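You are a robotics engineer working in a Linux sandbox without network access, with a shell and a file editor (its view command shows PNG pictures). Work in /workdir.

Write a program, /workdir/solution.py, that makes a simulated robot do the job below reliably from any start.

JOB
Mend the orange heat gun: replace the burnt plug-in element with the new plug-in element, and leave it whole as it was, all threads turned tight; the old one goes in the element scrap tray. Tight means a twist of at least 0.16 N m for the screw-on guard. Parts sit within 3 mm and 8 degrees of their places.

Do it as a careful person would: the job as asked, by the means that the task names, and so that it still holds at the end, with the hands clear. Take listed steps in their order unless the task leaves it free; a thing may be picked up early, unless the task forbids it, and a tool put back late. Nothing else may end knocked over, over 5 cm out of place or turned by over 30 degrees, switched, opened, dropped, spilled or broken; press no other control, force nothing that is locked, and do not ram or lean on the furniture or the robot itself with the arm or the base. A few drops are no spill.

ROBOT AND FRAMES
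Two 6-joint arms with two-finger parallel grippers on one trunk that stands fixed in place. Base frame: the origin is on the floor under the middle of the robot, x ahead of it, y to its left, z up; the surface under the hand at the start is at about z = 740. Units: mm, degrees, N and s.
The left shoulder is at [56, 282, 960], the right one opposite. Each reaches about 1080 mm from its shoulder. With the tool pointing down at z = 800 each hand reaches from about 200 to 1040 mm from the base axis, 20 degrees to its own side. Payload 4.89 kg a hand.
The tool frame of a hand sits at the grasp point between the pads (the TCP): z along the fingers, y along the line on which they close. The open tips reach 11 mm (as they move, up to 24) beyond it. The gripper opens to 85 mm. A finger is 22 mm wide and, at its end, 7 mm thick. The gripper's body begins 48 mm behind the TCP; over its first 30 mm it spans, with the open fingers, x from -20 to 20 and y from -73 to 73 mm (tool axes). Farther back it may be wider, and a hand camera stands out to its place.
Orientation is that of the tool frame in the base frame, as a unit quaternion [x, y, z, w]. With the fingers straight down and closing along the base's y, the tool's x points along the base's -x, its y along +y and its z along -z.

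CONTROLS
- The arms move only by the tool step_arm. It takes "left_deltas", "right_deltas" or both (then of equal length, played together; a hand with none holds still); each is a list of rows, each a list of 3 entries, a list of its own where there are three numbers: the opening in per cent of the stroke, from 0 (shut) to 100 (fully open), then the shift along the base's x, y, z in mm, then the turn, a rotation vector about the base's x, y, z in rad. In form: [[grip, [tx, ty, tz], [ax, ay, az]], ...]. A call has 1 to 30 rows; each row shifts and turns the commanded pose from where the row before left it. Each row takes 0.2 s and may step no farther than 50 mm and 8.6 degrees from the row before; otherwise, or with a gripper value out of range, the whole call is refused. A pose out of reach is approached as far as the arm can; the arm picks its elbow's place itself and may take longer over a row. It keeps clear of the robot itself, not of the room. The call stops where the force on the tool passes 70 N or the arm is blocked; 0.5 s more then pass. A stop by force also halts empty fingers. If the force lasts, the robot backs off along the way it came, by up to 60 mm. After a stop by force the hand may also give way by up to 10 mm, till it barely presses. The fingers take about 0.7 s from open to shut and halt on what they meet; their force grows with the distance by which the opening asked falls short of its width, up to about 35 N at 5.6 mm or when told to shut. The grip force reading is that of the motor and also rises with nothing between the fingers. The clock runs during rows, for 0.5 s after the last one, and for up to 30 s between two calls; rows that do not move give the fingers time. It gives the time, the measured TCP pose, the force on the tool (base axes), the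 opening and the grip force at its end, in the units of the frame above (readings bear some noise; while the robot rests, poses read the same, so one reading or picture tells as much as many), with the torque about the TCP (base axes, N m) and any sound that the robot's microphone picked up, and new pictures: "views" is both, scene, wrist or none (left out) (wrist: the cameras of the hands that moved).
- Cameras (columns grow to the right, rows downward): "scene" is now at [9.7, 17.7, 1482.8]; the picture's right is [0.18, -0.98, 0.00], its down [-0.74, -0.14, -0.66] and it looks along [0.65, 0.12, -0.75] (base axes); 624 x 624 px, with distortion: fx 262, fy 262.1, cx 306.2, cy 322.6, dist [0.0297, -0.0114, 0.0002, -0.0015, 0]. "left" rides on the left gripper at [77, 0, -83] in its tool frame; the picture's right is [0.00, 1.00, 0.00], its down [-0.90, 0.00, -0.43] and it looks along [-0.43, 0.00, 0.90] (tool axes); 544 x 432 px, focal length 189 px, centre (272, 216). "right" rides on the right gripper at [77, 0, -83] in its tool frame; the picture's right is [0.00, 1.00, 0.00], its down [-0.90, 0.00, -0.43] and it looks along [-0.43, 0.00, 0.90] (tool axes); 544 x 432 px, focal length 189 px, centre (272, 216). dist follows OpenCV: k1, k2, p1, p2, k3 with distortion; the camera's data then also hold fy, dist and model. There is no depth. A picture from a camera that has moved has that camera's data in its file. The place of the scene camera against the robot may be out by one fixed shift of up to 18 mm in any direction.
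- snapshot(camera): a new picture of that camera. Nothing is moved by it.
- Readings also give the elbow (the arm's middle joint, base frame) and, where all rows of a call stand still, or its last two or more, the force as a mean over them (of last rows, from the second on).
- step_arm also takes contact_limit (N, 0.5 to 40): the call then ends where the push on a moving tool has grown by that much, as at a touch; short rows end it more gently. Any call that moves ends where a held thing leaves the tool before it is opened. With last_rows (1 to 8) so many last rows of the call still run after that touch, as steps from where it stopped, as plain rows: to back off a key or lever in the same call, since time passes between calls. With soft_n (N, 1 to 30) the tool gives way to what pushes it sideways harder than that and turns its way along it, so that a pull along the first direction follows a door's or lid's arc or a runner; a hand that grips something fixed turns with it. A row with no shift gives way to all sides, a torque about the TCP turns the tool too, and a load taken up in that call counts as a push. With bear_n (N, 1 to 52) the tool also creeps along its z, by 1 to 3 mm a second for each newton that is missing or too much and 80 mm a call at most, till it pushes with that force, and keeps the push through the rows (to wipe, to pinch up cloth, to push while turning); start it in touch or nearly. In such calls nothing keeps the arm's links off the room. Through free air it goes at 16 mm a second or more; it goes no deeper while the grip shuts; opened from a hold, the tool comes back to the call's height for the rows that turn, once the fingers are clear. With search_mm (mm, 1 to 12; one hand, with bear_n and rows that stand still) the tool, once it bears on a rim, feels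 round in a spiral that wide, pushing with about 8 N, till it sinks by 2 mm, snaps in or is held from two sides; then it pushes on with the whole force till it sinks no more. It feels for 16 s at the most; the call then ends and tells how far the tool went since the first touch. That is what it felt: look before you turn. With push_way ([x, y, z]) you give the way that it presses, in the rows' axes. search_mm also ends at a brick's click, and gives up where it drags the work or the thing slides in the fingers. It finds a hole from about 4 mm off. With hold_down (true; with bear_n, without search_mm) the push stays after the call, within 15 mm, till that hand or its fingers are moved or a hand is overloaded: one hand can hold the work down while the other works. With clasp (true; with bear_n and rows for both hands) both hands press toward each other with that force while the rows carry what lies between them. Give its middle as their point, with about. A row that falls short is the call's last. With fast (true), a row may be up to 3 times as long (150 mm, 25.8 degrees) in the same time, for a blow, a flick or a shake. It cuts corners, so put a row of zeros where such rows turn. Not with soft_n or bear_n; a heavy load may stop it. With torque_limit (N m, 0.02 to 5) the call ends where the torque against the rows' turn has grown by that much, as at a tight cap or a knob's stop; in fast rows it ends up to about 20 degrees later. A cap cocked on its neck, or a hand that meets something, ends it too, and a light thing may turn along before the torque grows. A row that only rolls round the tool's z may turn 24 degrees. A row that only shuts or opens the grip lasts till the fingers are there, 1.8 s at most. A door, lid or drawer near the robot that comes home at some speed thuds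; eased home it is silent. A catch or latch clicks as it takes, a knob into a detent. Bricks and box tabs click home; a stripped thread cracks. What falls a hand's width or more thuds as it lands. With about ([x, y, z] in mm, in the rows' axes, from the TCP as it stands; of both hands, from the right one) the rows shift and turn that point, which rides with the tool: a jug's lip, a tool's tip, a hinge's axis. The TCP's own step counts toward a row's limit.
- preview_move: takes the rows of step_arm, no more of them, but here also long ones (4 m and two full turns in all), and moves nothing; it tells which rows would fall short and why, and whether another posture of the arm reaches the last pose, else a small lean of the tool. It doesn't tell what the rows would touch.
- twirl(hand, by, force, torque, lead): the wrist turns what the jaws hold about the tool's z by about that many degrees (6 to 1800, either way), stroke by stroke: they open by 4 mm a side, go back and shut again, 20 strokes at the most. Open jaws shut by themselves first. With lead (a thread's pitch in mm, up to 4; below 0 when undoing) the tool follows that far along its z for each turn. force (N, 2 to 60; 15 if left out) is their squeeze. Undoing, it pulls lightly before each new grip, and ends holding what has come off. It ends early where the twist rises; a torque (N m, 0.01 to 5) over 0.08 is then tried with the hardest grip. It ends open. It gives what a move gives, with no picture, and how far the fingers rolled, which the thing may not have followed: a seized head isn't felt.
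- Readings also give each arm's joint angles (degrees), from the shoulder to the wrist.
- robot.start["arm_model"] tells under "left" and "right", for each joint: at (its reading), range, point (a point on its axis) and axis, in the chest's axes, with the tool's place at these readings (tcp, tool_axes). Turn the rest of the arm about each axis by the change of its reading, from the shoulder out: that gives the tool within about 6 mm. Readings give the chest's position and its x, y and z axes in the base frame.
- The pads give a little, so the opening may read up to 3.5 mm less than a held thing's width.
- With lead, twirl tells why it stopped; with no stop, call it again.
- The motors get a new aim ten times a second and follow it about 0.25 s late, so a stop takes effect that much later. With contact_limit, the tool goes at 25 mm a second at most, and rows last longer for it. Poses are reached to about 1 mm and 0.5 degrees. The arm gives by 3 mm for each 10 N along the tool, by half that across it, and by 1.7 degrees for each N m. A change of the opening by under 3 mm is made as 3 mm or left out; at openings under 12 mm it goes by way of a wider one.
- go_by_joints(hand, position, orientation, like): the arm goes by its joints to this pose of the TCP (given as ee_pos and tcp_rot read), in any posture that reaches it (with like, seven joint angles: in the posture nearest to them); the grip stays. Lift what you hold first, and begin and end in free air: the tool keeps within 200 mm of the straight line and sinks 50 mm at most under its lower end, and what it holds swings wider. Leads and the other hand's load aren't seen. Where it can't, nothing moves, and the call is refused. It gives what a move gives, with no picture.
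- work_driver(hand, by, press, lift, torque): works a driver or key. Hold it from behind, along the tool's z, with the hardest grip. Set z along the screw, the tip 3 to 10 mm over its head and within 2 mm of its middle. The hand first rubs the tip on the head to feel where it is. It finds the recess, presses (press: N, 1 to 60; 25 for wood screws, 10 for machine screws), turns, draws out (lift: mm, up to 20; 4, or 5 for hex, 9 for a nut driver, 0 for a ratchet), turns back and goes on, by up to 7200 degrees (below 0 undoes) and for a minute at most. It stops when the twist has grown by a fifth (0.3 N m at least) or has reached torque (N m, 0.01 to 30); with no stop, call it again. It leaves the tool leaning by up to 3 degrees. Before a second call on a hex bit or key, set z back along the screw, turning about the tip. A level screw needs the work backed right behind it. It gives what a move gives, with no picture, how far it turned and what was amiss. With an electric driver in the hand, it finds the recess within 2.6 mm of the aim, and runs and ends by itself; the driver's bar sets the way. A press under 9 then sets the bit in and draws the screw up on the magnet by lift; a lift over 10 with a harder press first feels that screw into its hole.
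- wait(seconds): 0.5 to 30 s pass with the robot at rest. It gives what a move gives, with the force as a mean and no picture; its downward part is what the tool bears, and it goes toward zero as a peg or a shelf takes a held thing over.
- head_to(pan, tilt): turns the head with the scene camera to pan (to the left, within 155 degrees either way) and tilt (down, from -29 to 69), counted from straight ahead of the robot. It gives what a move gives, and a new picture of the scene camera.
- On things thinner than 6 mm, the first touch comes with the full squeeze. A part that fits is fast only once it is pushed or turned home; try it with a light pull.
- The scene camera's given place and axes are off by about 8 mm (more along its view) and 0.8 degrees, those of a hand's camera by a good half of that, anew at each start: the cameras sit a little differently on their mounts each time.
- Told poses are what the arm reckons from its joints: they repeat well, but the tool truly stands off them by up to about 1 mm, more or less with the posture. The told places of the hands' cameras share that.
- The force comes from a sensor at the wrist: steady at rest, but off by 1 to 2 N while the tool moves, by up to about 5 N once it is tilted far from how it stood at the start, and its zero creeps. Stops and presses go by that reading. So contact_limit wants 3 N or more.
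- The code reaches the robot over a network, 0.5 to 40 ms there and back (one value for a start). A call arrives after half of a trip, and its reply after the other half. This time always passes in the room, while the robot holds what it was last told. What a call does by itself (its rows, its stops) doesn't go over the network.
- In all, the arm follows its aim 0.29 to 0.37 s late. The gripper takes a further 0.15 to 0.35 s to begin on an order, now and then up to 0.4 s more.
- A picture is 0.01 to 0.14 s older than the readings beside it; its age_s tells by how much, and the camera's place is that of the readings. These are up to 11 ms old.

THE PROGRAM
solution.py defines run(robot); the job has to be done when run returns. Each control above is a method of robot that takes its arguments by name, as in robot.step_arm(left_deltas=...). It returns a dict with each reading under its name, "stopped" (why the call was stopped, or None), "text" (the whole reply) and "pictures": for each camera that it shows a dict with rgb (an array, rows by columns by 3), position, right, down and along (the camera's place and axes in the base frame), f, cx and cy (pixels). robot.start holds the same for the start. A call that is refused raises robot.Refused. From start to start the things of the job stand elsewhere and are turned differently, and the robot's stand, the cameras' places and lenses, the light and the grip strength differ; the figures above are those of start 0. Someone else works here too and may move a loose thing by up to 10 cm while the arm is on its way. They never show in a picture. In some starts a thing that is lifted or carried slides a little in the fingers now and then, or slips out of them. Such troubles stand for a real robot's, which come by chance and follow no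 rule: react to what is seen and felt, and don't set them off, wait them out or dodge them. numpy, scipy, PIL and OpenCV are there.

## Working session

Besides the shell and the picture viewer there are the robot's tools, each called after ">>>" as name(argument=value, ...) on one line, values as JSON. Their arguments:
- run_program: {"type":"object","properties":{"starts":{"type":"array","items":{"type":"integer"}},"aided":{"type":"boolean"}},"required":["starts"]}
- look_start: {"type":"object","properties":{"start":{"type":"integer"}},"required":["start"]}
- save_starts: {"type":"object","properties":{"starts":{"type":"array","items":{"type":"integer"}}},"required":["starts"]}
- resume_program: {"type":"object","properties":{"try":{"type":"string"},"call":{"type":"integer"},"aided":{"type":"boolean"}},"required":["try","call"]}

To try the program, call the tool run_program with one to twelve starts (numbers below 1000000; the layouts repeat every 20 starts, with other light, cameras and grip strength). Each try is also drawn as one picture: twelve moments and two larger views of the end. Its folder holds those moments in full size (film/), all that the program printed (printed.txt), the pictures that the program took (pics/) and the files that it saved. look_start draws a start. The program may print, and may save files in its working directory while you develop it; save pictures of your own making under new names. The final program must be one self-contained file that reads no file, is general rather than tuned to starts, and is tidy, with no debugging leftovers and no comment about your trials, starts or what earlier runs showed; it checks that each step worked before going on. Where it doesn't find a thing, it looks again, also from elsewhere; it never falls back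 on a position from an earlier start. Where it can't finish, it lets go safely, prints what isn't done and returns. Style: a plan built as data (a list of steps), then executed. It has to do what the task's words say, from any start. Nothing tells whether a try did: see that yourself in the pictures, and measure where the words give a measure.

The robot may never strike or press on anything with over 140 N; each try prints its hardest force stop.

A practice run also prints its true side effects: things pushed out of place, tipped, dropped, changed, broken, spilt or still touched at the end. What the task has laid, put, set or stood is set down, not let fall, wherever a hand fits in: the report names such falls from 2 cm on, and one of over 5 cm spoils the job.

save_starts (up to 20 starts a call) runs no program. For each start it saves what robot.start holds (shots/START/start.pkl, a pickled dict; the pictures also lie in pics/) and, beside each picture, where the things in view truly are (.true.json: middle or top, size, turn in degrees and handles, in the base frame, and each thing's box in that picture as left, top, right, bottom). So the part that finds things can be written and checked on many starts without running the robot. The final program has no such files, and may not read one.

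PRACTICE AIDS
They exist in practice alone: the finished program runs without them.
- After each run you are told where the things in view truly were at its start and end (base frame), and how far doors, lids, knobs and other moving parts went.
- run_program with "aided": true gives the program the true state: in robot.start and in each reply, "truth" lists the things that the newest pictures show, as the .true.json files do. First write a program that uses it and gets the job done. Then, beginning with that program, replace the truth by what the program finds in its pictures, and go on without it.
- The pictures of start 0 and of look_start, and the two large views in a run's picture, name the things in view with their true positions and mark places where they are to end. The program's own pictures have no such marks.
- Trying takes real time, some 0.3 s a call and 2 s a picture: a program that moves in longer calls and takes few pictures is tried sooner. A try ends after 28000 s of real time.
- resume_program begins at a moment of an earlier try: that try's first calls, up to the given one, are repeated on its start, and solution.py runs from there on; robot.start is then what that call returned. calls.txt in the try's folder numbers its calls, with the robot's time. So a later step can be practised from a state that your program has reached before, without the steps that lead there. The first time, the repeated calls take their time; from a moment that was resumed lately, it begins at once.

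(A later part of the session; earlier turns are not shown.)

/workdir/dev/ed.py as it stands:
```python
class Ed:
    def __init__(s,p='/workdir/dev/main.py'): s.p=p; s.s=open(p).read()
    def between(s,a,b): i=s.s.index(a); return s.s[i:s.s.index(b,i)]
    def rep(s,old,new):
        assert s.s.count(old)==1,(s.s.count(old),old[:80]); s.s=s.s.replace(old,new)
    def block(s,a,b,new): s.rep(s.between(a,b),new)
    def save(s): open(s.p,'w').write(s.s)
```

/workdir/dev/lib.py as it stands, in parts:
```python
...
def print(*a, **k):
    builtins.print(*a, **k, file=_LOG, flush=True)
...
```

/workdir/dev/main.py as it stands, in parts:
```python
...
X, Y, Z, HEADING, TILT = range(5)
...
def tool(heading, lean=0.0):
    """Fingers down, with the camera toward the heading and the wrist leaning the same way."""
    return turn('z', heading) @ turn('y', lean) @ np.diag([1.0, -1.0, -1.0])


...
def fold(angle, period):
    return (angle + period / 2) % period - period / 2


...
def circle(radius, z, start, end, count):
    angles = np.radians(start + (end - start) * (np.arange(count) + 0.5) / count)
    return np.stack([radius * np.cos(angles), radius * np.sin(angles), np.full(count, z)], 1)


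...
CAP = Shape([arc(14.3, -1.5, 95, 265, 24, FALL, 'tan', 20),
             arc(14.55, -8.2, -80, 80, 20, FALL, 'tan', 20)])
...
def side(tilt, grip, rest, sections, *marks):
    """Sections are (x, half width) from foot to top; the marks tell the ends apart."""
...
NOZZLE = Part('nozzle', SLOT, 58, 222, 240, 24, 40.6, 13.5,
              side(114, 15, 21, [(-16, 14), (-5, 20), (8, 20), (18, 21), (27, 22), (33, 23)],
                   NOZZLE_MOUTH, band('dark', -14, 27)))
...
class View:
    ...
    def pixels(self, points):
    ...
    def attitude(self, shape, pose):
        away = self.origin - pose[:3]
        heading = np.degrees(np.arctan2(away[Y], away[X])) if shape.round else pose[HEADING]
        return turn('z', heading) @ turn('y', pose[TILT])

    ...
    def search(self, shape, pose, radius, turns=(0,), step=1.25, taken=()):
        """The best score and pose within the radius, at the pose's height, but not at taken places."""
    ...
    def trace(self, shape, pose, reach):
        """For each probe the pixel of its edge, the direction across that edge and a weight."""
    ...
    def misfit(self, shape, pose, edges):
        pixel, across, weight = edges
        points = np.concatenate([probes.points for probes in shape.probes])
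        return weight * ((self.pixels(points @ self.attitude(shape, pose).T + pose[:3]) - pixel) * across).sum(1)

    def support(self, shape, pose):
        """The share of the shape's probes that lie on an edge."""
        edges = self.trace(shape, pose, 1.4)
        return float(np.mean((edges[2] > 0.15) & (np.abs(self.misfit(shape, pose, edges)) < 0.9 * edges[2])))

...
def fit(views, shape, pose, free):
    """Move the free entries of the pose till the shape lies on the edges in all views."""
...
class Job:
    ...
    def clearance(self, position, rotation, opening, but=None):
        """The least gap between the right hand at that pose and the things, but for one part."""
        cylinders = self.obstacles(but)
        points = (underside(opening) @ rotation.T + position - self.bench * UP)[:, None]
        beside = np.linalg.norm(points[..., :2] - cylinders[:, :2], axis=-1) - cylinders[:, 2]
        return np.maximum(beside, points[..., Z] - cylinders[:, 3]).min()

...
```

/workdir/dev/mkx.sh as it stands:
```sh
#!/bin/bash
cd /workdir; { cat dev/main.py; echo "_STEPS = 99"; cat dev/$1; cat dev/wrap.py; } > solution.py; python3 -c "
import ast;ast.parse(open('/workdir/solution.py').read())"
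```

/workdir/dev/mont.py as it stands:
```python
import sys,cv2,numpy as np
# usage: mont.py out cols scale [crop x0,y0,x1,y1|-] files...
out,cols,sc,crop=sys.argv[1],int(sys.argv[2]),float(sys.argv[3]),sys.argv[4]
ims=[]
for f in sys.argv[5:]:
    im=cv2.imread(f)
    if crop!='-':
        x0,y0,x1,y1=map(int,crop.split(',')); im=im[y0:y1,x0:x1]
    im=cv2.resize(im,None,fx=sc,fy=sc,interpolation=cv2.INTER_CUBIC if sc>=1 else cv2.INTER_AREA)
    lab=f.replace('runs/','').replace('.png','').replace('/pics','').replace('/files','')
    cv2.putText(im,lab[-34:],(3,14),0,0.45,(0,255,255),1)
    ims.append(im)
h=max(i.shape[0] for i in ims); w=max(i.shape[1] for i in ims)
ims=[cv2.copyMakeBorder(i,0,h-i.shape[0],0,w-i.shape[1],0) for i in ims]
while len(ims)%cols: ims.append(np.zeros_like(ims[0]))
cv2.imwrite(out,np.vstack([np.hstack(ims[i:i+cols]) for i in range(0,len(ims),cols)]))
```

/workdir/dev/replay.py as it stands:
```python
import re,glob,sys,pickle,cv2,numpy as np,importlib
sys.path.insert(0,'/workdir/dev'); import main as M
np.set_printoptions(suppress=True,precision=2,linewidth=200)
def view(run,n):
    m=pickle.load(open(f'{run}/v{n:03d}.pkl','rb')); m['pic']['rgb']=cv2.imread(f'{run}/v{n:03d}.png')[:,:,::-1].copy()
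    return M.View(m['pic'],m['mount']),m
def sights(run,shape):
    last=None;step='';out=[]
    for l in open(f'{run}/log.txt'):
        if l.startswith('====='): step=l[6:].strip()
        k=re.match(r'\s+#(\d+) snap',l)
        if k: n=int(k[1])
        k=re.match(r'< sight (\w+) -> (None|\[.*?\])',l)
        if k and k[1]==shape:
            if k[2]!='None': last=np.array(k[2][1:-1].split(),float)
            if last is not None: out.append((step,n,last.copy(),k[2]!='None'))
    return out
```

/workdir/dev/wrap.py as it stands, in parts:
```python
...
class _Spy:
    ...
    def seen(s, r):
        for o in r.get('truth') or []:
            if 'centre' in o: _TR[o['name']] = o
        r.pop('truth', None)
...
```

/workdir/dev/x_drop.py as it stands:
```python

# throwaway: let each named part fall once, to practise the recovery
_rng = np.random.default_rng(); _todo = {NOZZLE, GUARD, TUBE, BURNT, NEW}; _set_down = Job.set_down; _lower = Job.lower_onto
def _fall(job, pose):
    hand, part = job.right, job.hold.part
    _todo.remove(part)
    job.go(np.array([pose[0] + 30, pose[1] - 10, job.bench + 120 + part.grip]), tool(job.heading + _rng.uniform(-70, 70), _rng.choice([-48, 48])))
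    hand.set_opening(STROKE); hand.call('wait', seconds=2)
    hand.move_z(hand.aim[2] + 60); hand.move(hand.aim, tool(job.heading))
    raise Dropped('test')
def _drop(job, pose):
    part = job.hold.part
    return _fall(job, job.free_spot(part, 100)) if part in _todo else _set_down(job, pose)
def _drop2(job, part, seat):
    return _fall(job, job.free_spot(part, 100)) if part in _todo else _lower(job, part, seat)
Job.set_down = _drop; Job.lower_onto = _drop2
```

```bash
cd /workdir/dev && cat > t12.py <<'E'
from replay import *
items=[('029_start35',134),('029_start21',125),('027_start2',123),('029_start20',122),('029_start27',127),('024_start2',131),('024_start16',152),('029_start21',130)]
t=[]
for r,n in items:
    run='/workdir/runs/'+r
    p=[s for s in sights(run,'cap') if s[1]==n][0][2].copy()
    if r=='024_start2': p=np.array([601,120,962.5,0,0.])
    v,m=view(run,n)
    s,q=v.search(M.CAP,p,8); q=M.fit([v],M.CAP,q,(0,1)); e=v.trace(M.CAP,q,1.4); mis=v.misfit(M.CAP,q,e)
    ok=(e[2]>0.15)&(np.abs(mis)<0.9*e[2])
    print(r,n,'%.2f'%s,q[:2],'far %.2f near %.2f'%(ok[:24].mean(),ok[24:].mean()))
    c=v.pixels(q[:3]).astype(int); im=cv2.resize(v.picture['rgb'][c[1]-45:c[1]+35,c[0]-40:c[0]+40,::-1].copy(),None,fx=5,fy=5,interpolation=cv2.INTER_CUBIC)
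    P=np.concatenate([pr.points for pr in M.CAP.probes])@v.attitude(M.CAP,q).T+q[:3]
    for px,o in zip(v.pixels(P),ok): cv2.circle(im,tuple(((px-c+[40,45]+0.5)*5).astype(int).tolist()),1,(0,255,0) if o else (0,0,255),-1)
    t.append(im)
cv2.imwrite('/workdir/pics/m.png',np.vstack([np.hstack(t[:4]),np.hstack(t[4:])]))
E
python3 t12.py
```

```text
029_start35 134 0.53 [649.92  71.93] far 0.54 near 0.70
029_start21 125 0.44 [597.33 118.8 ] far 0.50 near 0.70
027_start2 123 0.47 [602.31 120.41] far 0.50 near 0.70
029_start20 122 0.51 [597.84 120.36] far 0.50 near 0.75
029_start27 127 0.65 [597.9  70.1] far 0.58 near 0.80
024_start2 131 0.43 [602.4  120.71] far 0.46 near 0.65
024_start16 152 0.82 [617.24 -12.51] far 0.67 near 1.00
029_start21 130 0.69 [597.24 118.42] far 0.83 near 0.65
```

View /workdir/pics/m.png

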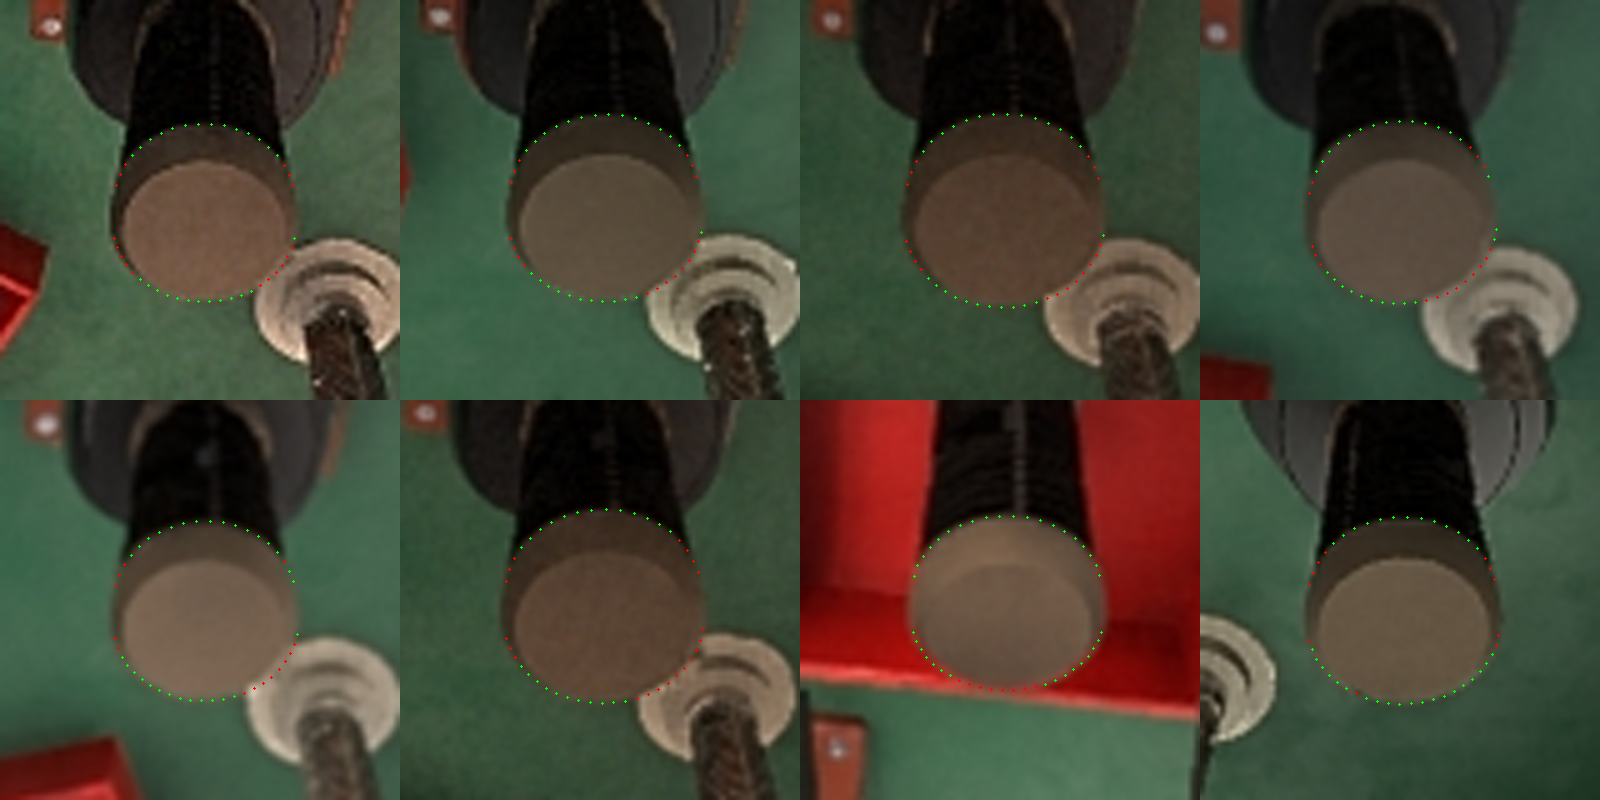

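```bash
cd /workdir/dev && cat > p3.py <<'E'
from ed import Ed
e=Ed()
e.rep('''def distance(a, b):''','''def suits_wrist(heading):
    """With the camera pointing away from the robot, the right wrist would be at its stop."""
    return abs(fold(heading - 205, 360)) <= 115


def distance(a, b):''')
e.rep('''            if seen:
                return seen[1]
        return None
''','''            if seen and seen[0].support(shape, seen[1]) > 0.72:
                return seen[1]
        return None
''')
e.rep('''        spin = max((spin for spin in range(-165, 181, 15) if is_round or abs(fold(spin, 180)) <= 45), key=merit)
''','''        spin = max((spin for spin in range(-165, 181, 15)
                    if suits_wrist(usual + spin) and (is_round or abs(fold(spin, 180)) <= 45)), key=merit)
''')
e.rep('''        heading = max(pose[HEADING], pose[HEADING] + 180,
                      key=lambda heading: min(self.clearance(low, tool(heading), part.width + 24), 20)
                      - abs(fold(heading - self.heading, 360)) / 90)
''','''        heading = max(filter(suits_wrist, pose[HEADING] + [0, 180]),
                      key=lambda heading: self.clearance(low, tool(heading), part.width + 24))
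''')
e.save()
E
python3 p3.py && python3 -c "import main" && sed -i 's/tool(job.heading + _rng.uniform(-70, 70), _rng.choice(\[-48, 48\]))/tool(job.heading + _rng.uniform(-50, 10), 50)/; s/job.bench + 120 + part.grip/job.bench + 60 + part.grip/; s/pose\[0\] + 30, pose\[1\] - 10/pose[0], pose[1] - 40/' x_drop.py && ./mkx.sh x_drop.py
```

```text
(no output)
```

>>> run_program(starts=[0,10,4], aided=true)

```text
start 0: the program ran to its end; ended at 359 s after 230 calls; force stops 0; side effects: none; picture: runs/033_start0/film.png
truly, at the start (base frame, mm): flanged outlet tube middle [600.0, 120.0, 931.0], turned -90.0 degrees; new plug-in element middle [680.0, -50.0, 788.0], turned -90.0 degrees; screw-on guard middle [600.0, 120.0, 899.0], turned -90.0 degrees; wide nozzle middle [600.0, 120.0, 991.0], turned -90.0 degrees; element scrap tray top [518.0, -163.0, 744.0], turned -95.0 degrees; element scrap tray middle [518.0, -163.0, 757.0], turned -95.0 degrees
truly, at the end (base frame, mm): flanged outlet tube middle [602.0, 120.0, 931.0], turned -90.0 degrees; new plug-in element middle [680.0, -50.0, 788.0], turned -90.0 degrees; screw-on guard middle [601.0, 120.0, 899.0], turned -90.0 degrees; wide nozzle middle [363.0, 225.0, 754.0], turned -177.0 degrees; element scrap tray top [518.0, -163.0, 744.0], turned -95.0 degrees; stripped gun body middle [601.0, 185.0, 815.0], turned -90.0 degrees; hot end leaflet middle [788.0, 509.0, 873.0], turned -83.0 degrees; element scrap tray middle [518.0, -163.0, 757.0], turned -95.0 degrees; guide pillar middle [605.0, 645.0, 777.0], turned -90.0 degrees
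Could not pull the nozzle off: the nozzle is not to be seen.
Not done: pull the nozzle off; unscrew the guard; lift the tube and its sleeve off; pull the burnt element out and scrap it; plug the new element in; put the tube and its sleeve back; screw the guard on tight; push the nozzle on; let go of the gun; check the gun; take the hands away.

start 10: the program ran to its end; ended at 1325 s after 941 calls; force stops 0; side effects: none; picture: runs/033_start10/film.png
truly, at the start (base frame, mm): flanged outlet tube middle [650.0, 70.0, 931.0], turned -90.0 degrees; new plug-in element middle [730.0, -100.0, 788.0], turned -90.0 degrees; screw-on guard middle [650.0, 70.0, 899.0], turned -90.0 degrees; wide nozzle middle [650.0, 70.0, 991.0], turned -90.0 degrees; element scrap tray top [635.0, -240.0, 744.0], turned -117.0 degrees
truly, at the end (base frame, mm): flanged outlet tube middle [649.0, 70.0, 931.0], turned 78.0 degrees; new plug-in element middle [649.0, 71.0, 917.0], turned 168.0 degrees; screw-on guard middle [649.0, 71.0, 900.0], turned -41.0 degrees; wide nozzle middle [649.0, 70.0, 991.0], turned -91.0 degrees; burnt plug-in element middle [635.0, -240.0, 789.0], turned -35.0 degrees; element scrap tray top [635.0, -240.0, 744.0], turned -117.0 degrees; stripped gun body middle [649.0, 136.0, 815.0], turned -90.0 degrees; hot end leaflet middle [845.0, 410.0, 873.0], turned -80.0 degrees; element scrap tray middle [635.0, -240.0, 757.0], turned -117.0 degrees; guide pillar middle [655.0, 595.0, 777.0], turned -90.0 degrees
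The heat gun is mended.

start 4: the program ran to its end; ended at 715 s after 557 calls; force stops 0; side effects: none; picture: runs/033_start4/film.png
truly, at the start (base frame, mm): flanged outlet tube middle [600.0, 70.0, 931.0], turned -90.0 degrees; new plug-in element middle [680.0, -100.0, 788.0], turned -90.0 degrees; screw-on guard middle [600.0, 70.0, 899.0], turned -90.0 degrees; wide nozzle middle [600.0, 70.0, 991.0], turned -90.0 degrees; element scrap tray top [566.0, -277.0, 744.0], turned -120.0 degrees; element scrap tray middle [566.0, -277.0, 757.0], turned -120.0 degrees
truly, at the end (base frame, mm): flanged outlet tube middle [349.0, -363.0, 761.0], turned 138.0 degrees; mica sleeve middle [359.0, -344.0, 761.0], turned 141.0 degrees; new plug-in element middle [680.0, -100.0, 788.0], turned -90.0 degrees; screw-on guard middle [440.0, -185.0, 767.0], turned 2.0 degrees; wide nozzle middle [399.0, -55.0, 769.0], turned 89.0 degrees; burnt plug-in element middle [599.0, 69.0, 917.0], turned -90.0 degrees; element scrap tray top [566.0, -277.0, 744.0], turned -120.0 degrees; stripped gun body middle [599.0, 134.0, 815.0], turned -90.0 degrees; hot end leaflet middle [808.0, 470.0, 873.0], turned -108.0 degrees; guide pillar middle [605.0, 595.0, 777.0], turned -90.0 degrees; element scrap tray middle [566.0, -277.0, 757.0], turned -120.0 degrees
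Could not lift the tube and its sleeve off: the outlet tube cannot be gripped.
Not done: lift the tube and its sleeve off; pull the burnt element out and scrap it; plug the new element in; put the tube and its sleeve back; screw the guard on tight; push the nozzle on; let go of the gun; check the gun; take the hands away.
```

```bash
cd /workdir && F='=====|look_down_on|take_lying|stand_up|retrieve|find_lying|heard|out of reach|search_colours side|seek.*->|grasp.*->|TOUCH'; for s in 10; do echo == $s; awk '/> set_down/,0' runs/033_start$s/log.txt | grep -E "$F" | sed 's/ h=.*w=/ w=/' | cut -c1-170 | head -120; done
```

```text
== 10
> retrieve nozzle [413.7 5.3 885.9]
< seek slot -> None
> find_lying nozzle [413.7 5.3 885.9]
< search_colours side_noz -> (1.00 [ 433.4 -133.4 740. 24. 0. ])
< look_down_on nozzle -> [ 433.4 -133.4 740. 24. 0. ] T[nozzle [445, -125, 754] top 785 yaw 117 tilt 114]
< find_lying nozzle -> [ 433.4 -133.4 740. 24. 0. ] T[nozzle [445, -125, 754] top 785 yaw 117 tilt 114]
> stand_up nozzle [ 433.4 -133.4 740. 24. 0. ]
> take_lying nozzle [ 433.4 -133.4 740. 24. 0. ] 204.00 0
< take_lying nozzle -> None T[nozzle [448, -129, 878] top 908 yaw 116 tilt 114]
  #143 [229] r step_* p=[413.9 45.3 768.9] w=43.2 ## stopped in row 2 (right hand): TOUCH
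< search_colours side_noz -> (0.99 [415.1 43.05 740. 272. 0. ])
< look_down_on nozzle -> [415.1 43.05 740. 272. 0. ] T[nozzle [415, 30, 754] top 785 yaw 2 tilt 114]
> take_lying nozzle [415.1 43.05 740. 272. 0. ] 272.00 38
< take_lying nozzle -> None T[nozzle [417, 30, 878] top 908 yaw 2 tilt 114]
  #165 [261] r step_* p=[414.0 44.4 763.5] w=42.9 ## stopped in row 2 (right hand): TOUCH
< stand_up nozzle -> None T[nozzle [413, 49, 769] top 798 yaw -179 tilt 0]
< seek slot -> [ 411.46 47.93 799.88 -171.19 0. ]
< retrieve nozzle -> [ 411.46 47.93 799.88 -171.19 0. ] T[nozzle [413, 49, 769] top 798 yaw -179 tilt 0]
< grasp nozzle -> True T[nozzle [413, 47, 769] top 799 yaw -180 tilt 1]
  #195 [316] r step_* p=[413.3 44.4 765.4] w=40.3 ## stopped in row 2 (right hand): TOUCH
===== unscrew the guard
  #216 [453] r step_* p=[648.3 69.5 941.0] w=51.2 ## stopped in row 1 (right hand): TOUCH
> retrieve guard [ 479.4 -135.4 925.7]
< seek bore -> None
> find_lying guard [ 479.4 -135.4 925.7]
< search_colours side_gua -> (0.95 [533.36 -29.88 740. 64. 0. ])
< look_down_on guard -> [533.36 -29.88 740. 64. 0. ] T[guard [533, -43, 769] top 808 yaw -29 tilt 98]
< find_lying guard -> [533.36 -29.88 740. 64. 0. ] T[guard [533, -43, 769] top 808 yaw -29 tilt 98]
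> stand_up guard [533.36 -29.88 740. 64. 0. ]
> take_lying guard [533.36 -29.88 740. 64. 0. ] 244.00 0
< take_lying guard -> None T[guard [528, -42, 890] top 930 yaw -24 tilt 97]
  #290 [535] r step_* p=[454.0 -85.6 770.3] w=50.9 ## stopped in row 2 (right hand): TOUCH
< search_colours side_gua -> (0.95 [447.77 -83.82 740. 264. 0. ])
< look_down_on guard -> [447.77 -83.82 740. 264. 0. ] T[guard [454, -72, 769] top 809 yaw -178 tilt 98]
> take_lying guard [447.77 -83.82 740. 264. 0. ] 264.00 38
< take_lying guard -> None T[guard [450, -70, 891] top 931 yaw 175 tilt 97]
  #312 [567] r step_* p=[453.7 -85.0 781.8] w=50.9 ## stopped in row 2 (right hand): TOUCH
< stand_up guard -> None T[guard [454, -82, 767] top 795 yaw -11 tilt 0]
< seek bore -> [452.84 -82.93 796.88 -82.29 0. ]
< retrieve guard -> [452.84 -82.93 796.88 -82.29 0. ] T[guard [454, -82, 767] top 795 yaw -11 tilt 0]
< grasp guard -> True T[guard [454, -83, 768] top 795 yaw -11 tilt 0]
  #340 [596] r step_* p=[479.9 -95.3 804.9] w=51.5 ## stopped in row 2 (right hand): TOUCH
===== lift the tube and its sleeve off
< grasp outlet tube -> True T[tube [648, 70, 931] top 980 yaw -90 tilt 0]
> retrieve outlet tube [ 453.7 -275.7 935.6]
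< seek rim -> None
> find_lying outlet tube [ 453.7 -275.7 935.6]
< search_colours side_out -> (1.00 [ 441.65 -319.48 740. 264. 0. ])
< look_down_on outlet tube -> [ 441.65 -319.48 740. 264. 0. ] T[tube [445, -296, 761] top 792 yaw 156 tilt 94]
< find_lying outlet tube -> [ 441.65 -319.48 740. 264. 0. ] T[tube [445, -296, 761] top 792 yaw 156 tilt 94]
> stand_up outlet tube [ 441.65 -319.48 740. 264. 0. ]
> take_lying outlet tube [ 441.65 -319.48 740. 264. 0. ] 264.00 0
< take_lying outlet tube -> None T[tube [446, -296, 885] top 916 yaw 157 tilt 94]
  #427 [684] r step_* p=[453.9 -235.1 768.5] w=35.2 ## stopped in row 2 (right hand): TOUCH
< search_colours side_out -> (1.00 [ 454.81 -235.15 740. 272. 0. ])
< look_down_on outlet tube -> [ 454.81 -235.15 740. 272. 0. ] T[tube [455, -211, 761] top 792 yaw 163 tilt 94]
> take_lying outlet tube [ 454.81 -235.15 740. 272. 0. ] 272.00 38
< take_lying outlet tube -> None T[tube [455, -211, 883] top 914 yaw 164 tilt 94]
  #448 [712] r step_* p=[454.4 -235.3 818.8] w=35.2 ## stopped in row 2 (right hand): TOUCH
< stand_up outlet tube -> None T[tube [455, -226, 789] top 838 yaw 79 tilt 0]
< seek rim -> [ 453.05 -225.84 839.88 -82.29 0. ]
< retrieve outlet tube -> [ 453.05 -225.84 839.88 -82.29 0. ] T[tube [455, -226, 789] top 838 yaw 79 tilt 0]
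< grasp outlet tube -> True T[tube [455, -226, 789] top 838 yaw 79 tilt 0]
  #474 [741] r step_* p=[459.6 -235.1 815.2] w=36.0 ## stopped in row 2 (right hand): TOUCH
===== pull the burnt element out and scrap it
< grasp burnt element -> True T[burnt [649, 70, 917] top 962 yaw -90 tilt 0]
  #495 [764] r step_ p=[648.8 69.6 958.8] w=28.8 e=[0.1 0.0 -0.7][0.2 -0.2 0.1] L=[649.1 140.3 816.6] [-2.7 2.1 8.3] ## heard: pop
> retrieve burnt element [ 488.4 -405.5 944.8]
< seek cap -> None
> find_lying burnt element [ 488.4 -405.5 944.8]
< search_colours side_bur -> (1.00 [ 502.93 -448.63 740. 288. 0. ])
< look_down_on burnt element -> [ 502.93 -448.63 740. 288. 0. ] T[burnt [496, -422, 755] top 777 yaw -164 tilt 91]
< find_lying burnt element -> [ 502.93 -448.63 740. 288. 0. ] T[burnt [496, -422, 755] top 777 yaw -164 tilt 91]
> stand_up burnt element [ 502.93 -448.63 740. 288. 0. ]
> take_lying burnt element [ 502.93 -448.63 740. 288. 0. ] 288.00 0
< take_lying burnt element -> None T[burnt [496, -422, 878] top 899 yaw -163 tilt 90]
  #572 [833] r step_* p=[489.2 -365.0 768.7] w=29.1 ## stopped in row 2 (right hand): TOUCH
< search_colours side_bur -> (1.00 [ 512.33 -365.05 740. 264. 0. ])
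< look_down_on burnt element -> [ 512.33 -365.05 740. 264. 0. ] T[burnt [516, -338, 755] top 777 yaw 179 tilt 91]
> take_lying burnt element [ 512.33 -365.05 740. 264. 0. ] 264.00 38
< take_lying burnt element -> None T[burnt [517, -338, 879] top 901 yaw 174 tilt 91]
  #593 [862] r step_* p=[489.1 -365.4 822.1] w=28.8 ## stopped in row 2 (right hand): TOUCH
< stand_up burnt element -> None T[burnt [489, -352, 785] top 830 yaw -35 tilt 0]
< seek cap -> [ 488.43 -352.56 831.88 -82.29 0. ]
< retrieve burnt element -> [ 488.43 -352.56 831.88 -82.29 0. ] T[burnt [489, -352, 785] top 830 yaw -35 tilt 0]
< grasp burnt element -> True T[burnt [490, -351, 785] top 830 yaw -35 tilt 1]
  #624 [894] r step_* p=[635.2 -240.9 828.9] w=29.1 ## stopped in row 2 (right hand): TOUCH
===== plug the new element in
< grasp new element -> True T[new p [730, -100, 788] top 833 yaw -90 tilt 0]
> retrieve new element [ 488. -405. 944.4]
< seek cap -> None
> find_lying new element [ 488. -405. 944.4]
< search_colours side_new -> (0.96 [ 495.74 -458.14 740. 280. 0. ])
< look_down_on new element -> [ 495.74 -458.14 740. 280. 0. ] T[new p [492, -429, 755] top 776 yaw -172 tilt 91]
< find_lying new element -> [ 495.74 -458.14 740. 280. 0. ] T[new p [492, -429, 755] top 776 yaw -172 tilt 91]
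> stand_up new element [ 495.74 -458.14 740. 280. 0. ]
> take_lying new element [ 495.74 -458.14 740. 280. 0. ] 280.00 0
< take_lying new element -> None T[new p [492, -429, 879] top 899 yaw -172 tilt 91]
  #721 [985] r step_* p=[489.2 -365.0 768.7] w=29.1 ## stopped in row 2 (right hand): TOUCH
< search_colours side_new -> (0.96 [ 462.77 -365.11 740. 272. 0. ])
< look_down_on new element -> [ 462.77 -365.11 740. 272. 0. ] T[new p [463, -336, 755] top 774 yaw 1 tilt 91]
> take_lying new element [ 462.77 -365.11 740. 272. 0. ] 272.00 38
< take_lying new element -> None T[new p [463, -335, 878] top 897 yaw 2 tilt 91]
  #742 [1014] r step_* p=[489.3 -365.7 824.8] w=28.8 ## stopped in row 2 (right hand): TOUCH
< stand_up new element -> None T[new p [489, -352, 785] top 830 yaw 168 tilt 0]
< seek cap -> [ 488.67 -352.62 831.88 -82.29 0. ]
< retrieve new element -> [ 488.67 -352.62 831.88 -82.29 0. ] T[new p [489, -352, 785] top 830 yaw 168 tilt 0]
< grasp new element -> True T[new p [490, -352, 785] top 830 yaw 168 tilt 1]
  #784 [1063] r step_* p=[648.7 69.5 957.6] w=29.1 ## stopped in row 1 (right hand): TOUCH
  #790 [1069] r step_ p=[648.7 69.6 956.3] w=29.1 e=[0.0 0.1 10.7][0.1 -0.1 0.0] ## heard: snap
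===== put the tube and its sleeve back
< grasp outlet tube -> True T[tube [461, -235, 789] top 838 yaw 79 tilt 0]
  #828 [1113] r step_* p=[649.4 70.5 956.7] w=36.0 ## stopped in row 3 (right hand): TOUCH
===== screw the guard on tight
< grasp guard -> True T[guard [481, -95, 768] top 795 yaw -10 tilt 0]
  #865 [1155] r step_* p=[649.0 70.3 942.7] w=51.5 ## stopped in row 4 (right hand): TOUCH
===== push the nozzle on
< grasp nozzle -> True T[nozzle [414, 45, 769] top 798 yaw -91 tilt 0]
  #908 [1289] r step_* p=[649.0 70.3 998.2] w=40.3 ## stopped in row 1 (right hand): TOUCH
  #918 [1299] r step_ p=[648.6 70.1 988.5] w=40.3 e=[-0.4 -0.2 10.3][0.2 -0.2 -0.0] ## heard: snap
```

```bash
cd /workdir && F='=====|look_down_on|take_lying|stand_up|retrieve|find_lying|heard|out of reach|search_colours side|seek.*->|grasp.*->|TOUCH|sight.*\['; awk '/===== lift/,0' runs/033_start4/log.txt | grep -E "$F" | sed 's/ h=.*w=/ w=/' | cut -c1-170 | head -42; echo == 0;  awk '/> set_down/,0' runs/033_start0/log.txt | grep -E "$F|snapshot|preview" | sed 's/ h=.*w=/ w=/' | cut -c1-150 | tail -42
```

```text
===== lift the tube and its sleeve off
< sight rim -> [597.35 69.21 981.49 -82.48 0. ] support 0.98
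< sight rim -> [597.67 68.8 981.49 -82.48 0. ] support 1.00
< sight rim -> [597.52 69.13 981.65 -82.48 0. ] support 1.00
< grasp outlet tube -> True T[tube [599, 69, 931] top 980 yaw -91 tilt 0]
> retrieve outlet tube [ 364. -345.4 934. ]
< sight rim -> [ 425.97 -226.36 839.49 -82.48 0. ] support 0.78
< seek rim -> [ 425.97 -226.36 839.49 -82.48 0. ]
< retrieve outlet tube -> [ 425.97 -226.36 839.49 -82.48 0. ] T[tube [349, -363, 761] top 792 yaw 138 tilt 94]
> retrieve outlet tube [ 425.97 -226.36 839.49 -82.48 0. ]
< sight rim -> [ 437.46 -205.06 839.49 -82.48 0. ] support 0.98
< seek rim -> [ 437.46 -205.06 839.49 -82.48 0. ]
< retrieve outlet tube -> [ 437.46 -205.06 839.49 -82.48 0. ] T[tube [349, -363, 761] top 792 yaw 138 tilt 94]
> retrieve outlet tube [ 437.46 -205.06 839.49 -82.48 0. ]
< sight rim -> [ 439.71 -201.05 839.49 -82.48 0. ] support 0.95
< seek rim -> [ 439.71 -201.05 839.49 -82.48 0. ]
< retrieve outlet tube -> [ 439.71 -201.05 839.49 -82.48 0. ] T[tube [349, -363, 761] top 792 yaw 138 tilt 94]
> retrieve outlet tube [ 439.71 -201.05 839.49 -82.48 0. ]
< sight rim -> [ 440.09 -200.42 839.49 -82.48 0. ] support 1.00
< seek rim -> [ 440.09 -200.42 839.49 -82.48 0. ]
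< retrieve outlet tube -> [ 440.09 -200.42 839.49 -82.48 0. ] T[tube [349, -363, 761] top 792 yaw 138 tilt 94]
> retrieve outlet tube [ 440.09 -200.42 839.49 -82.48 0. ]
< sight rim -> [ 440.12 -200.68 839.49 -82.48 0. ] support 0.90
< seek rim -> [ 440.12 -200.68 839.49 -82.48 0. ]
< retrieve outlet tube -> [ 440.12 -200.68 839.49 -82.48 0. ] T[tube [349, -363, 761] top 792 yaw 138 tilt 94]
> retrieve outlet tube [ 440.12 -200.68 839.49 -82.48 0. ]
< sight rim -> [ 439.96 -200.25 839.49 -82.48 0. ] support 1.00
< seek rim -> [ 439.96 -200.25 839.49 -82.48 0. ]
< retrieve outlet tube -> [ 439.96 -200.25 839.49 -82.48 0. ] T[tube [349, -363, 761] top 792 yaw 138 tilt 94]
< sight rim -> [ 443.58 -209.37 839.49 -82.48 0. ] support 0.55
< sight rim -> [ 444.45 -211.54 839.49 -82.48 0. ] support 0.53
< grasp outlet tube -> False T[tube [349, -363, 761] top 792 yaw 138 tilt 94]
> retrieve outlet tube [ 444.45 -211.54 839.49 -82.48 0. ]
< sight rim -> [ 429.98 -210.64 839.49 -82.48 0. ] support 0.78
< seek rim -> [ 429.98 -210.64 839.49 -82.48 0. ]
< retrieve outlet tube -> [ 429.98 -210.64 839.49 -82.48 0. ] T[tube [349, -363, 761] top 792 yaw 138 tilt 94]
> retrieve outlet tube [ 429.98 -210.64 839.49 -82.48 0. ]
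< sight rim -> [ 427.7 -210.49 839.49 -82.48 0. ] support 0.80
< seek rim -> [ 427.7 -210.49 839.49 -82.48 0. ]
< retrieve outlet tube -> [ 427.7 -210.49 839.49 -82.48 0. ] T[tube [349, -363, 761] top 792 yaw 138 tilt 94]
< sight rim -> [ 424.89 -209.72 839.49 -82.48 0. ] support 0.55
< grasp outlet tube -> False T[tube [349, -363, 761] top 792 yaw 138 tilt 94]
== 0
> retrieve nozzle [371.2 34.4 885.3]
  #81 snapshot
  #88 snapshot
  #95 snapshot
  #102 snapshot
  #109 snapshot
< seek slot -> None
> find_lying nozzle [371.2 34.4 885.3]
  #115 snapshot
  #120 snapshot
< search_colours side_noz -> (0.99 [364.75 66.9 740. 56. 0. ])
< look_down_on nozzle -> [364.75 66.9 740. 56. 0. ] T[nozzle [370, 78, 754] top 785 yaw 146 tilt 114]
< find_lying nozzle -> [364.75 66.9 740. 56. 0. ] T[nozzle [370, 78, 754] top 785 yaw 146 tilt 114]
> stand_up nozzle [364.75 66.9 740. 56. 0. ]
> take_lying nozzle [364.75 66.9 740. 56. 0. ] 236.00 0
< take_lying nozzle -> None T[nozzle [370, 78, 878] top 908 yaw 146 tilt 114]
  #135 [204] r step_* p=[371.3 74.6 768.0] w=44.4 ## stopped in row 2 (right hand): TOUCH
  #145 snapshot
< search_colours side_noz -> (0.99 [375.1 74.68 740. 272. 0. ])
< look_down_on nozzle -> [375.1 74.68 740. 272. 0. ] T[nozzle [371, 62, 754] top 785 yaw 0 tilt 114]
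> take_lying nozzle [375.1 74.68 740. 272. 0. ] 272.00 38
< take_lying nozzle -> None T[nozzle [374, 62, 878] top 908 yaw -1 tilt 114]
  #164 snapshot
  #171 snapshot
  #178 snapshot
  #185 snapshot
  #192 snapshot
< seek slot -> None
> find_lying nozzle [370.6 74.1 800.9]
  #198 snapshot
  #202 snapshot
  #206 snapshot
  #210 snapshot
  #214 snapshot
  #218 snapshot
  #223 snapshot
< search_colours side_noz -> (0.60 [680.08 -37.28 740. 304. 0. ])
< look_down_on nozzle -> None T[nozzle [363, 225, 754] top 785 yaw -177 tilt 114]
```

```bash
cd /workdir && grep -A16 "take_lying nozzle \[375" runs/033_start0/log.txt | cut -c1-260; python3 dev/mont.py pics/m.png 3 1 - runs/033_start0/v145.png runs/033_start0/v164.png runs/033_start0/v198.png runs/033_start0/v206.png runs/033_start0/v210.png runs/033_start0/v218.png
```

```text
> take_lying nozzle [375.1 74.68 740. 272. 0. ] 272.00 38
  #147 [218] r step_ p=[361.4 150.3 1061.9] h=-82.2 z=[-0.2 0.1] j7=-47.7 f=[0.4 0.4 -0.1] w=65.1 e=[0.2 0.0 -0.1][0.1 0.2 0.3] 
  #149 [220] r step_ p=[373.8 69.9 1061.9] h=-88.3 z=[-1.2 35.3] j7=-55.5 f=[-0.3 1.7 -0.3] w=65.1 e=[-0.0 -0.0 -0.1][0.0 0.1 -0.2] 
  #150 [222] r step_ p=[374.3 69.5 837.9] h=-88.3 z=[-1.2 35.3] j7=-55.5 f=[0.3 0.4 0.0] w=65.1 e=[0.5 -0.4 -0.1][0.0 0.1 -0.2] 
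  #151 [225] r step_* p=[373.6 69.5 767.8] h=-88.3 z=[-1.2 35.3] j7=-55.5 f=[-0.3 0.6 0.3] w=65.1 e=[-0.2 -0.4 -0.2][0.0 0.1 -0.1] 
  #152 [228] r step_ p=[373.6 69.5 767.8] h=-88.3 z=[-1.2 35.3] j7=-55.5 f=[-0.3 0.2 0.2] w=43.0 e=[-0.2 -0.4 -0.2][0.0 0.1 -0.1] 
  #153 [229] r step_ p=[373.6 69.9 891.2] h=-88.3 z=[-1.2 35.3] j7=-55.5 f=[0.0 0.7 -1.0] w=43.0 e=[-0.2 -0.0 0.2][0.0 0.1 -0.1] 
< take_lying nozzle -> None T[nozzle [374, 62, 878] top 908 yaw -1 tilt 114]
  #154 [232] r step_ p=[373.7 70.0 890.7] h=90.5 z=[-1.1 35.3] j7=125.5 f=[-0.3 0.4 -0.7] w=43.0 e=[-0.1 0.1 -0.3][0.0 -0.1 -0.1] 
  #155 [233] r step_ p=[371.2 74.3 890.4] h=90.2 z=[-0.2 49.5] j7=131.1 f=[0.1 0.4 -0.3] w=43.0 e=[-0.3 0.3 -0.6][-0.2 -0.0 0.2] 
  #156 [235] r step_ p=[370.6 74.1 800.9] h=90.2 z=[-0.2 49.4] j7=131.2 f=[-0.8 0.4 -0.4] w=31.8 ## stopped in row 4 (right hand): the held thing left the tool; the commanded pose is now the measured one
> seek slot [370.6 74.1 798.99 -82.41 0. ] 150
  #159 [238] r step_ p=[370.5 74.4 1062.3] h=90.1 z=[-0.0 49.4] j7=131.3 f=[-0.3 0.3 -0.6] w=84.7 e=[-0.1 0.3 0.3][-0.1 -0.0 -0.1] 
  #161 [240] r step_ p=[370.3 74.6 1061.7] h=-74.8 z=[-0.1 49.4] j7=-56.4 f=[-0.5 0.3 -0.1] w=84.7 e=[-0.3 0.4 -0.4][-0.0 -0.2 0.1] 
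  #162 [243] r step_ p=[370.7 74.3 1062.1] h=-82.5 z=[-0.1 -0.2] j7=-52.9 f=[0.3 0.1 0.3] w=84.7 e=[0.1 0.2 0.1][-0.2 0.1 -0.0] 
  #163 [244] r step_ p=[370.6 74.6 928.2] h=-82.4 z=[0.1 0.1] j7=-53.0 f=[0.7 -0.2 0.4] w=84.7 e=[0.0 0.5 -0.8][0.1 -0.1 0.0] 
  #164 snapshot
```

View /workdir/pics/m.png

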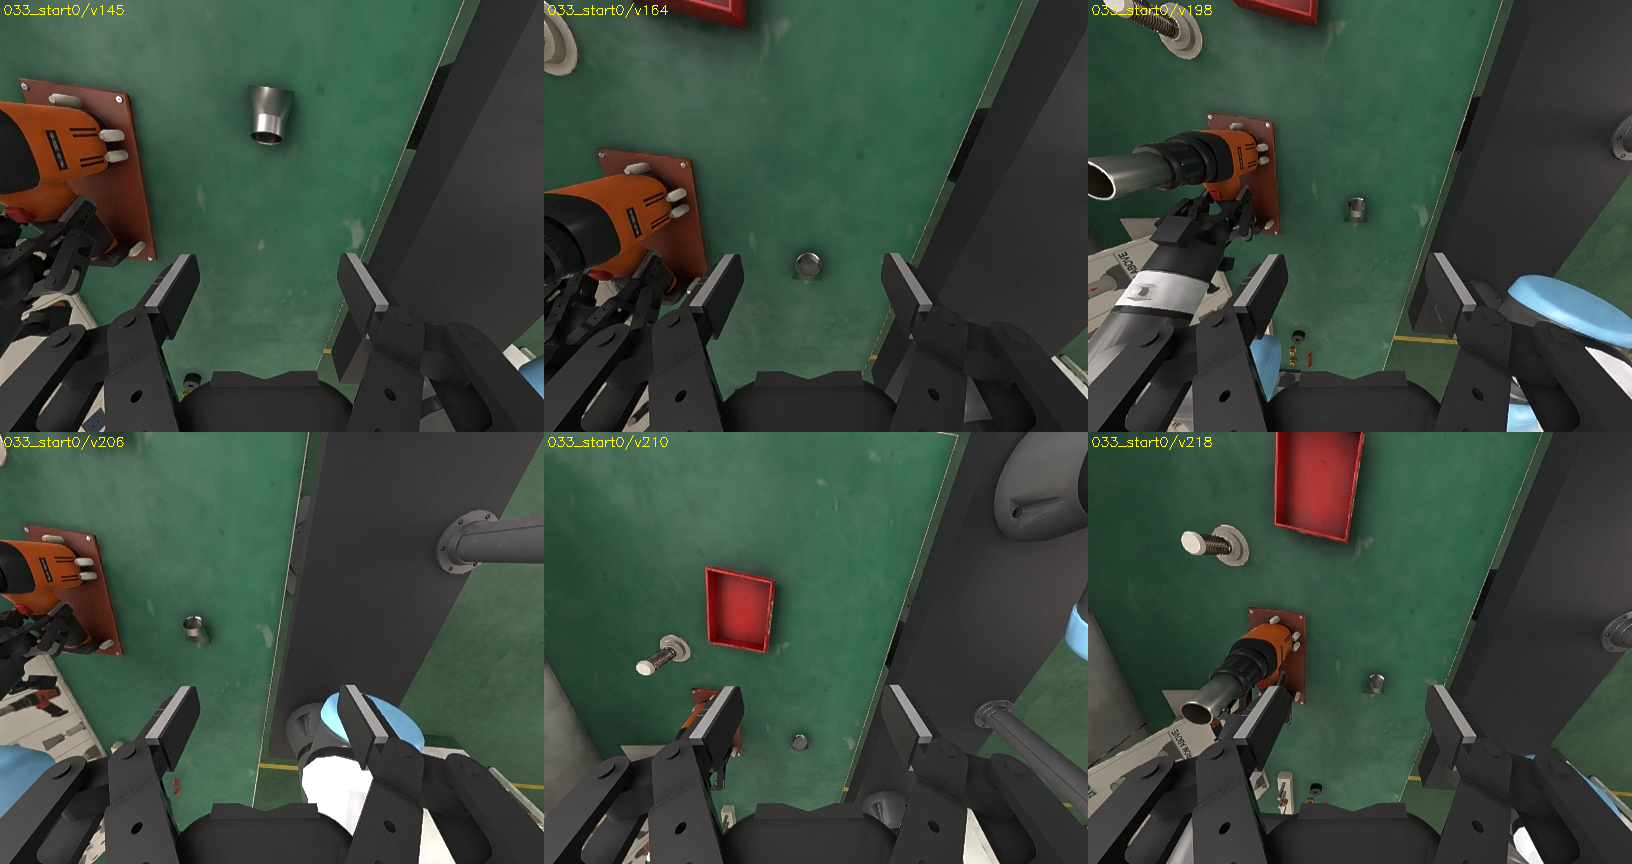

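```bash
cd /workdir/dev && cat > t13.py <<'E'
from replay import *
run='/workdir/runs/033_start0'
for n in (198,202,206,210,214,218):
    v,m=view(run,n); c=np.array([363,212,740,0,0.])
    s,p=v.search(M.NOZZLE.side.shape,c,30,range(0,360,20),7)
    s2,p2=v.search(M.NOZZLE.side.shape,c,480,range(0,360,20),7,[c+[x,y,0,0,0] for x in (-25,0,25) for y in (-25,0,25)])
    print(n,(v.origin-c[:3]).round(),'%.2f'%s,p,'false %.2f'%s2,p2[:2])
for run,n,c,P in (('032_start10',121,(608,137),M.NOZZLE),('033_start10',0,0,0),):
    pass
E
python3 t13.py
```

```text
198 [  17. -164.  402.] 0.59 [370. 205. 740. 120.   0.] false 0.82 [496. 667.]
202 [ -53. -334.  402.] 0.62 [363. 198. 740.  80.   0.] false 0.75 [496. 667.]
206 [-144. -154.  403.] 0.63 [370. 212. 740.  80.   0.] false 0.55 [391. 408.]
210 [  17. -494.  402.] 0.66 [370. 198. 740. 120.   0.] false 0.66 [615. 443.]
214 [-183. -414.  402.] 0.37 [342. 205. 740. 260.   0.] false 0.56 [349. 128.]
218 [  77. -274.  403.] 0.57 [363. 205. 740. 140.   0.] false 0.82 [496. 667.]
```

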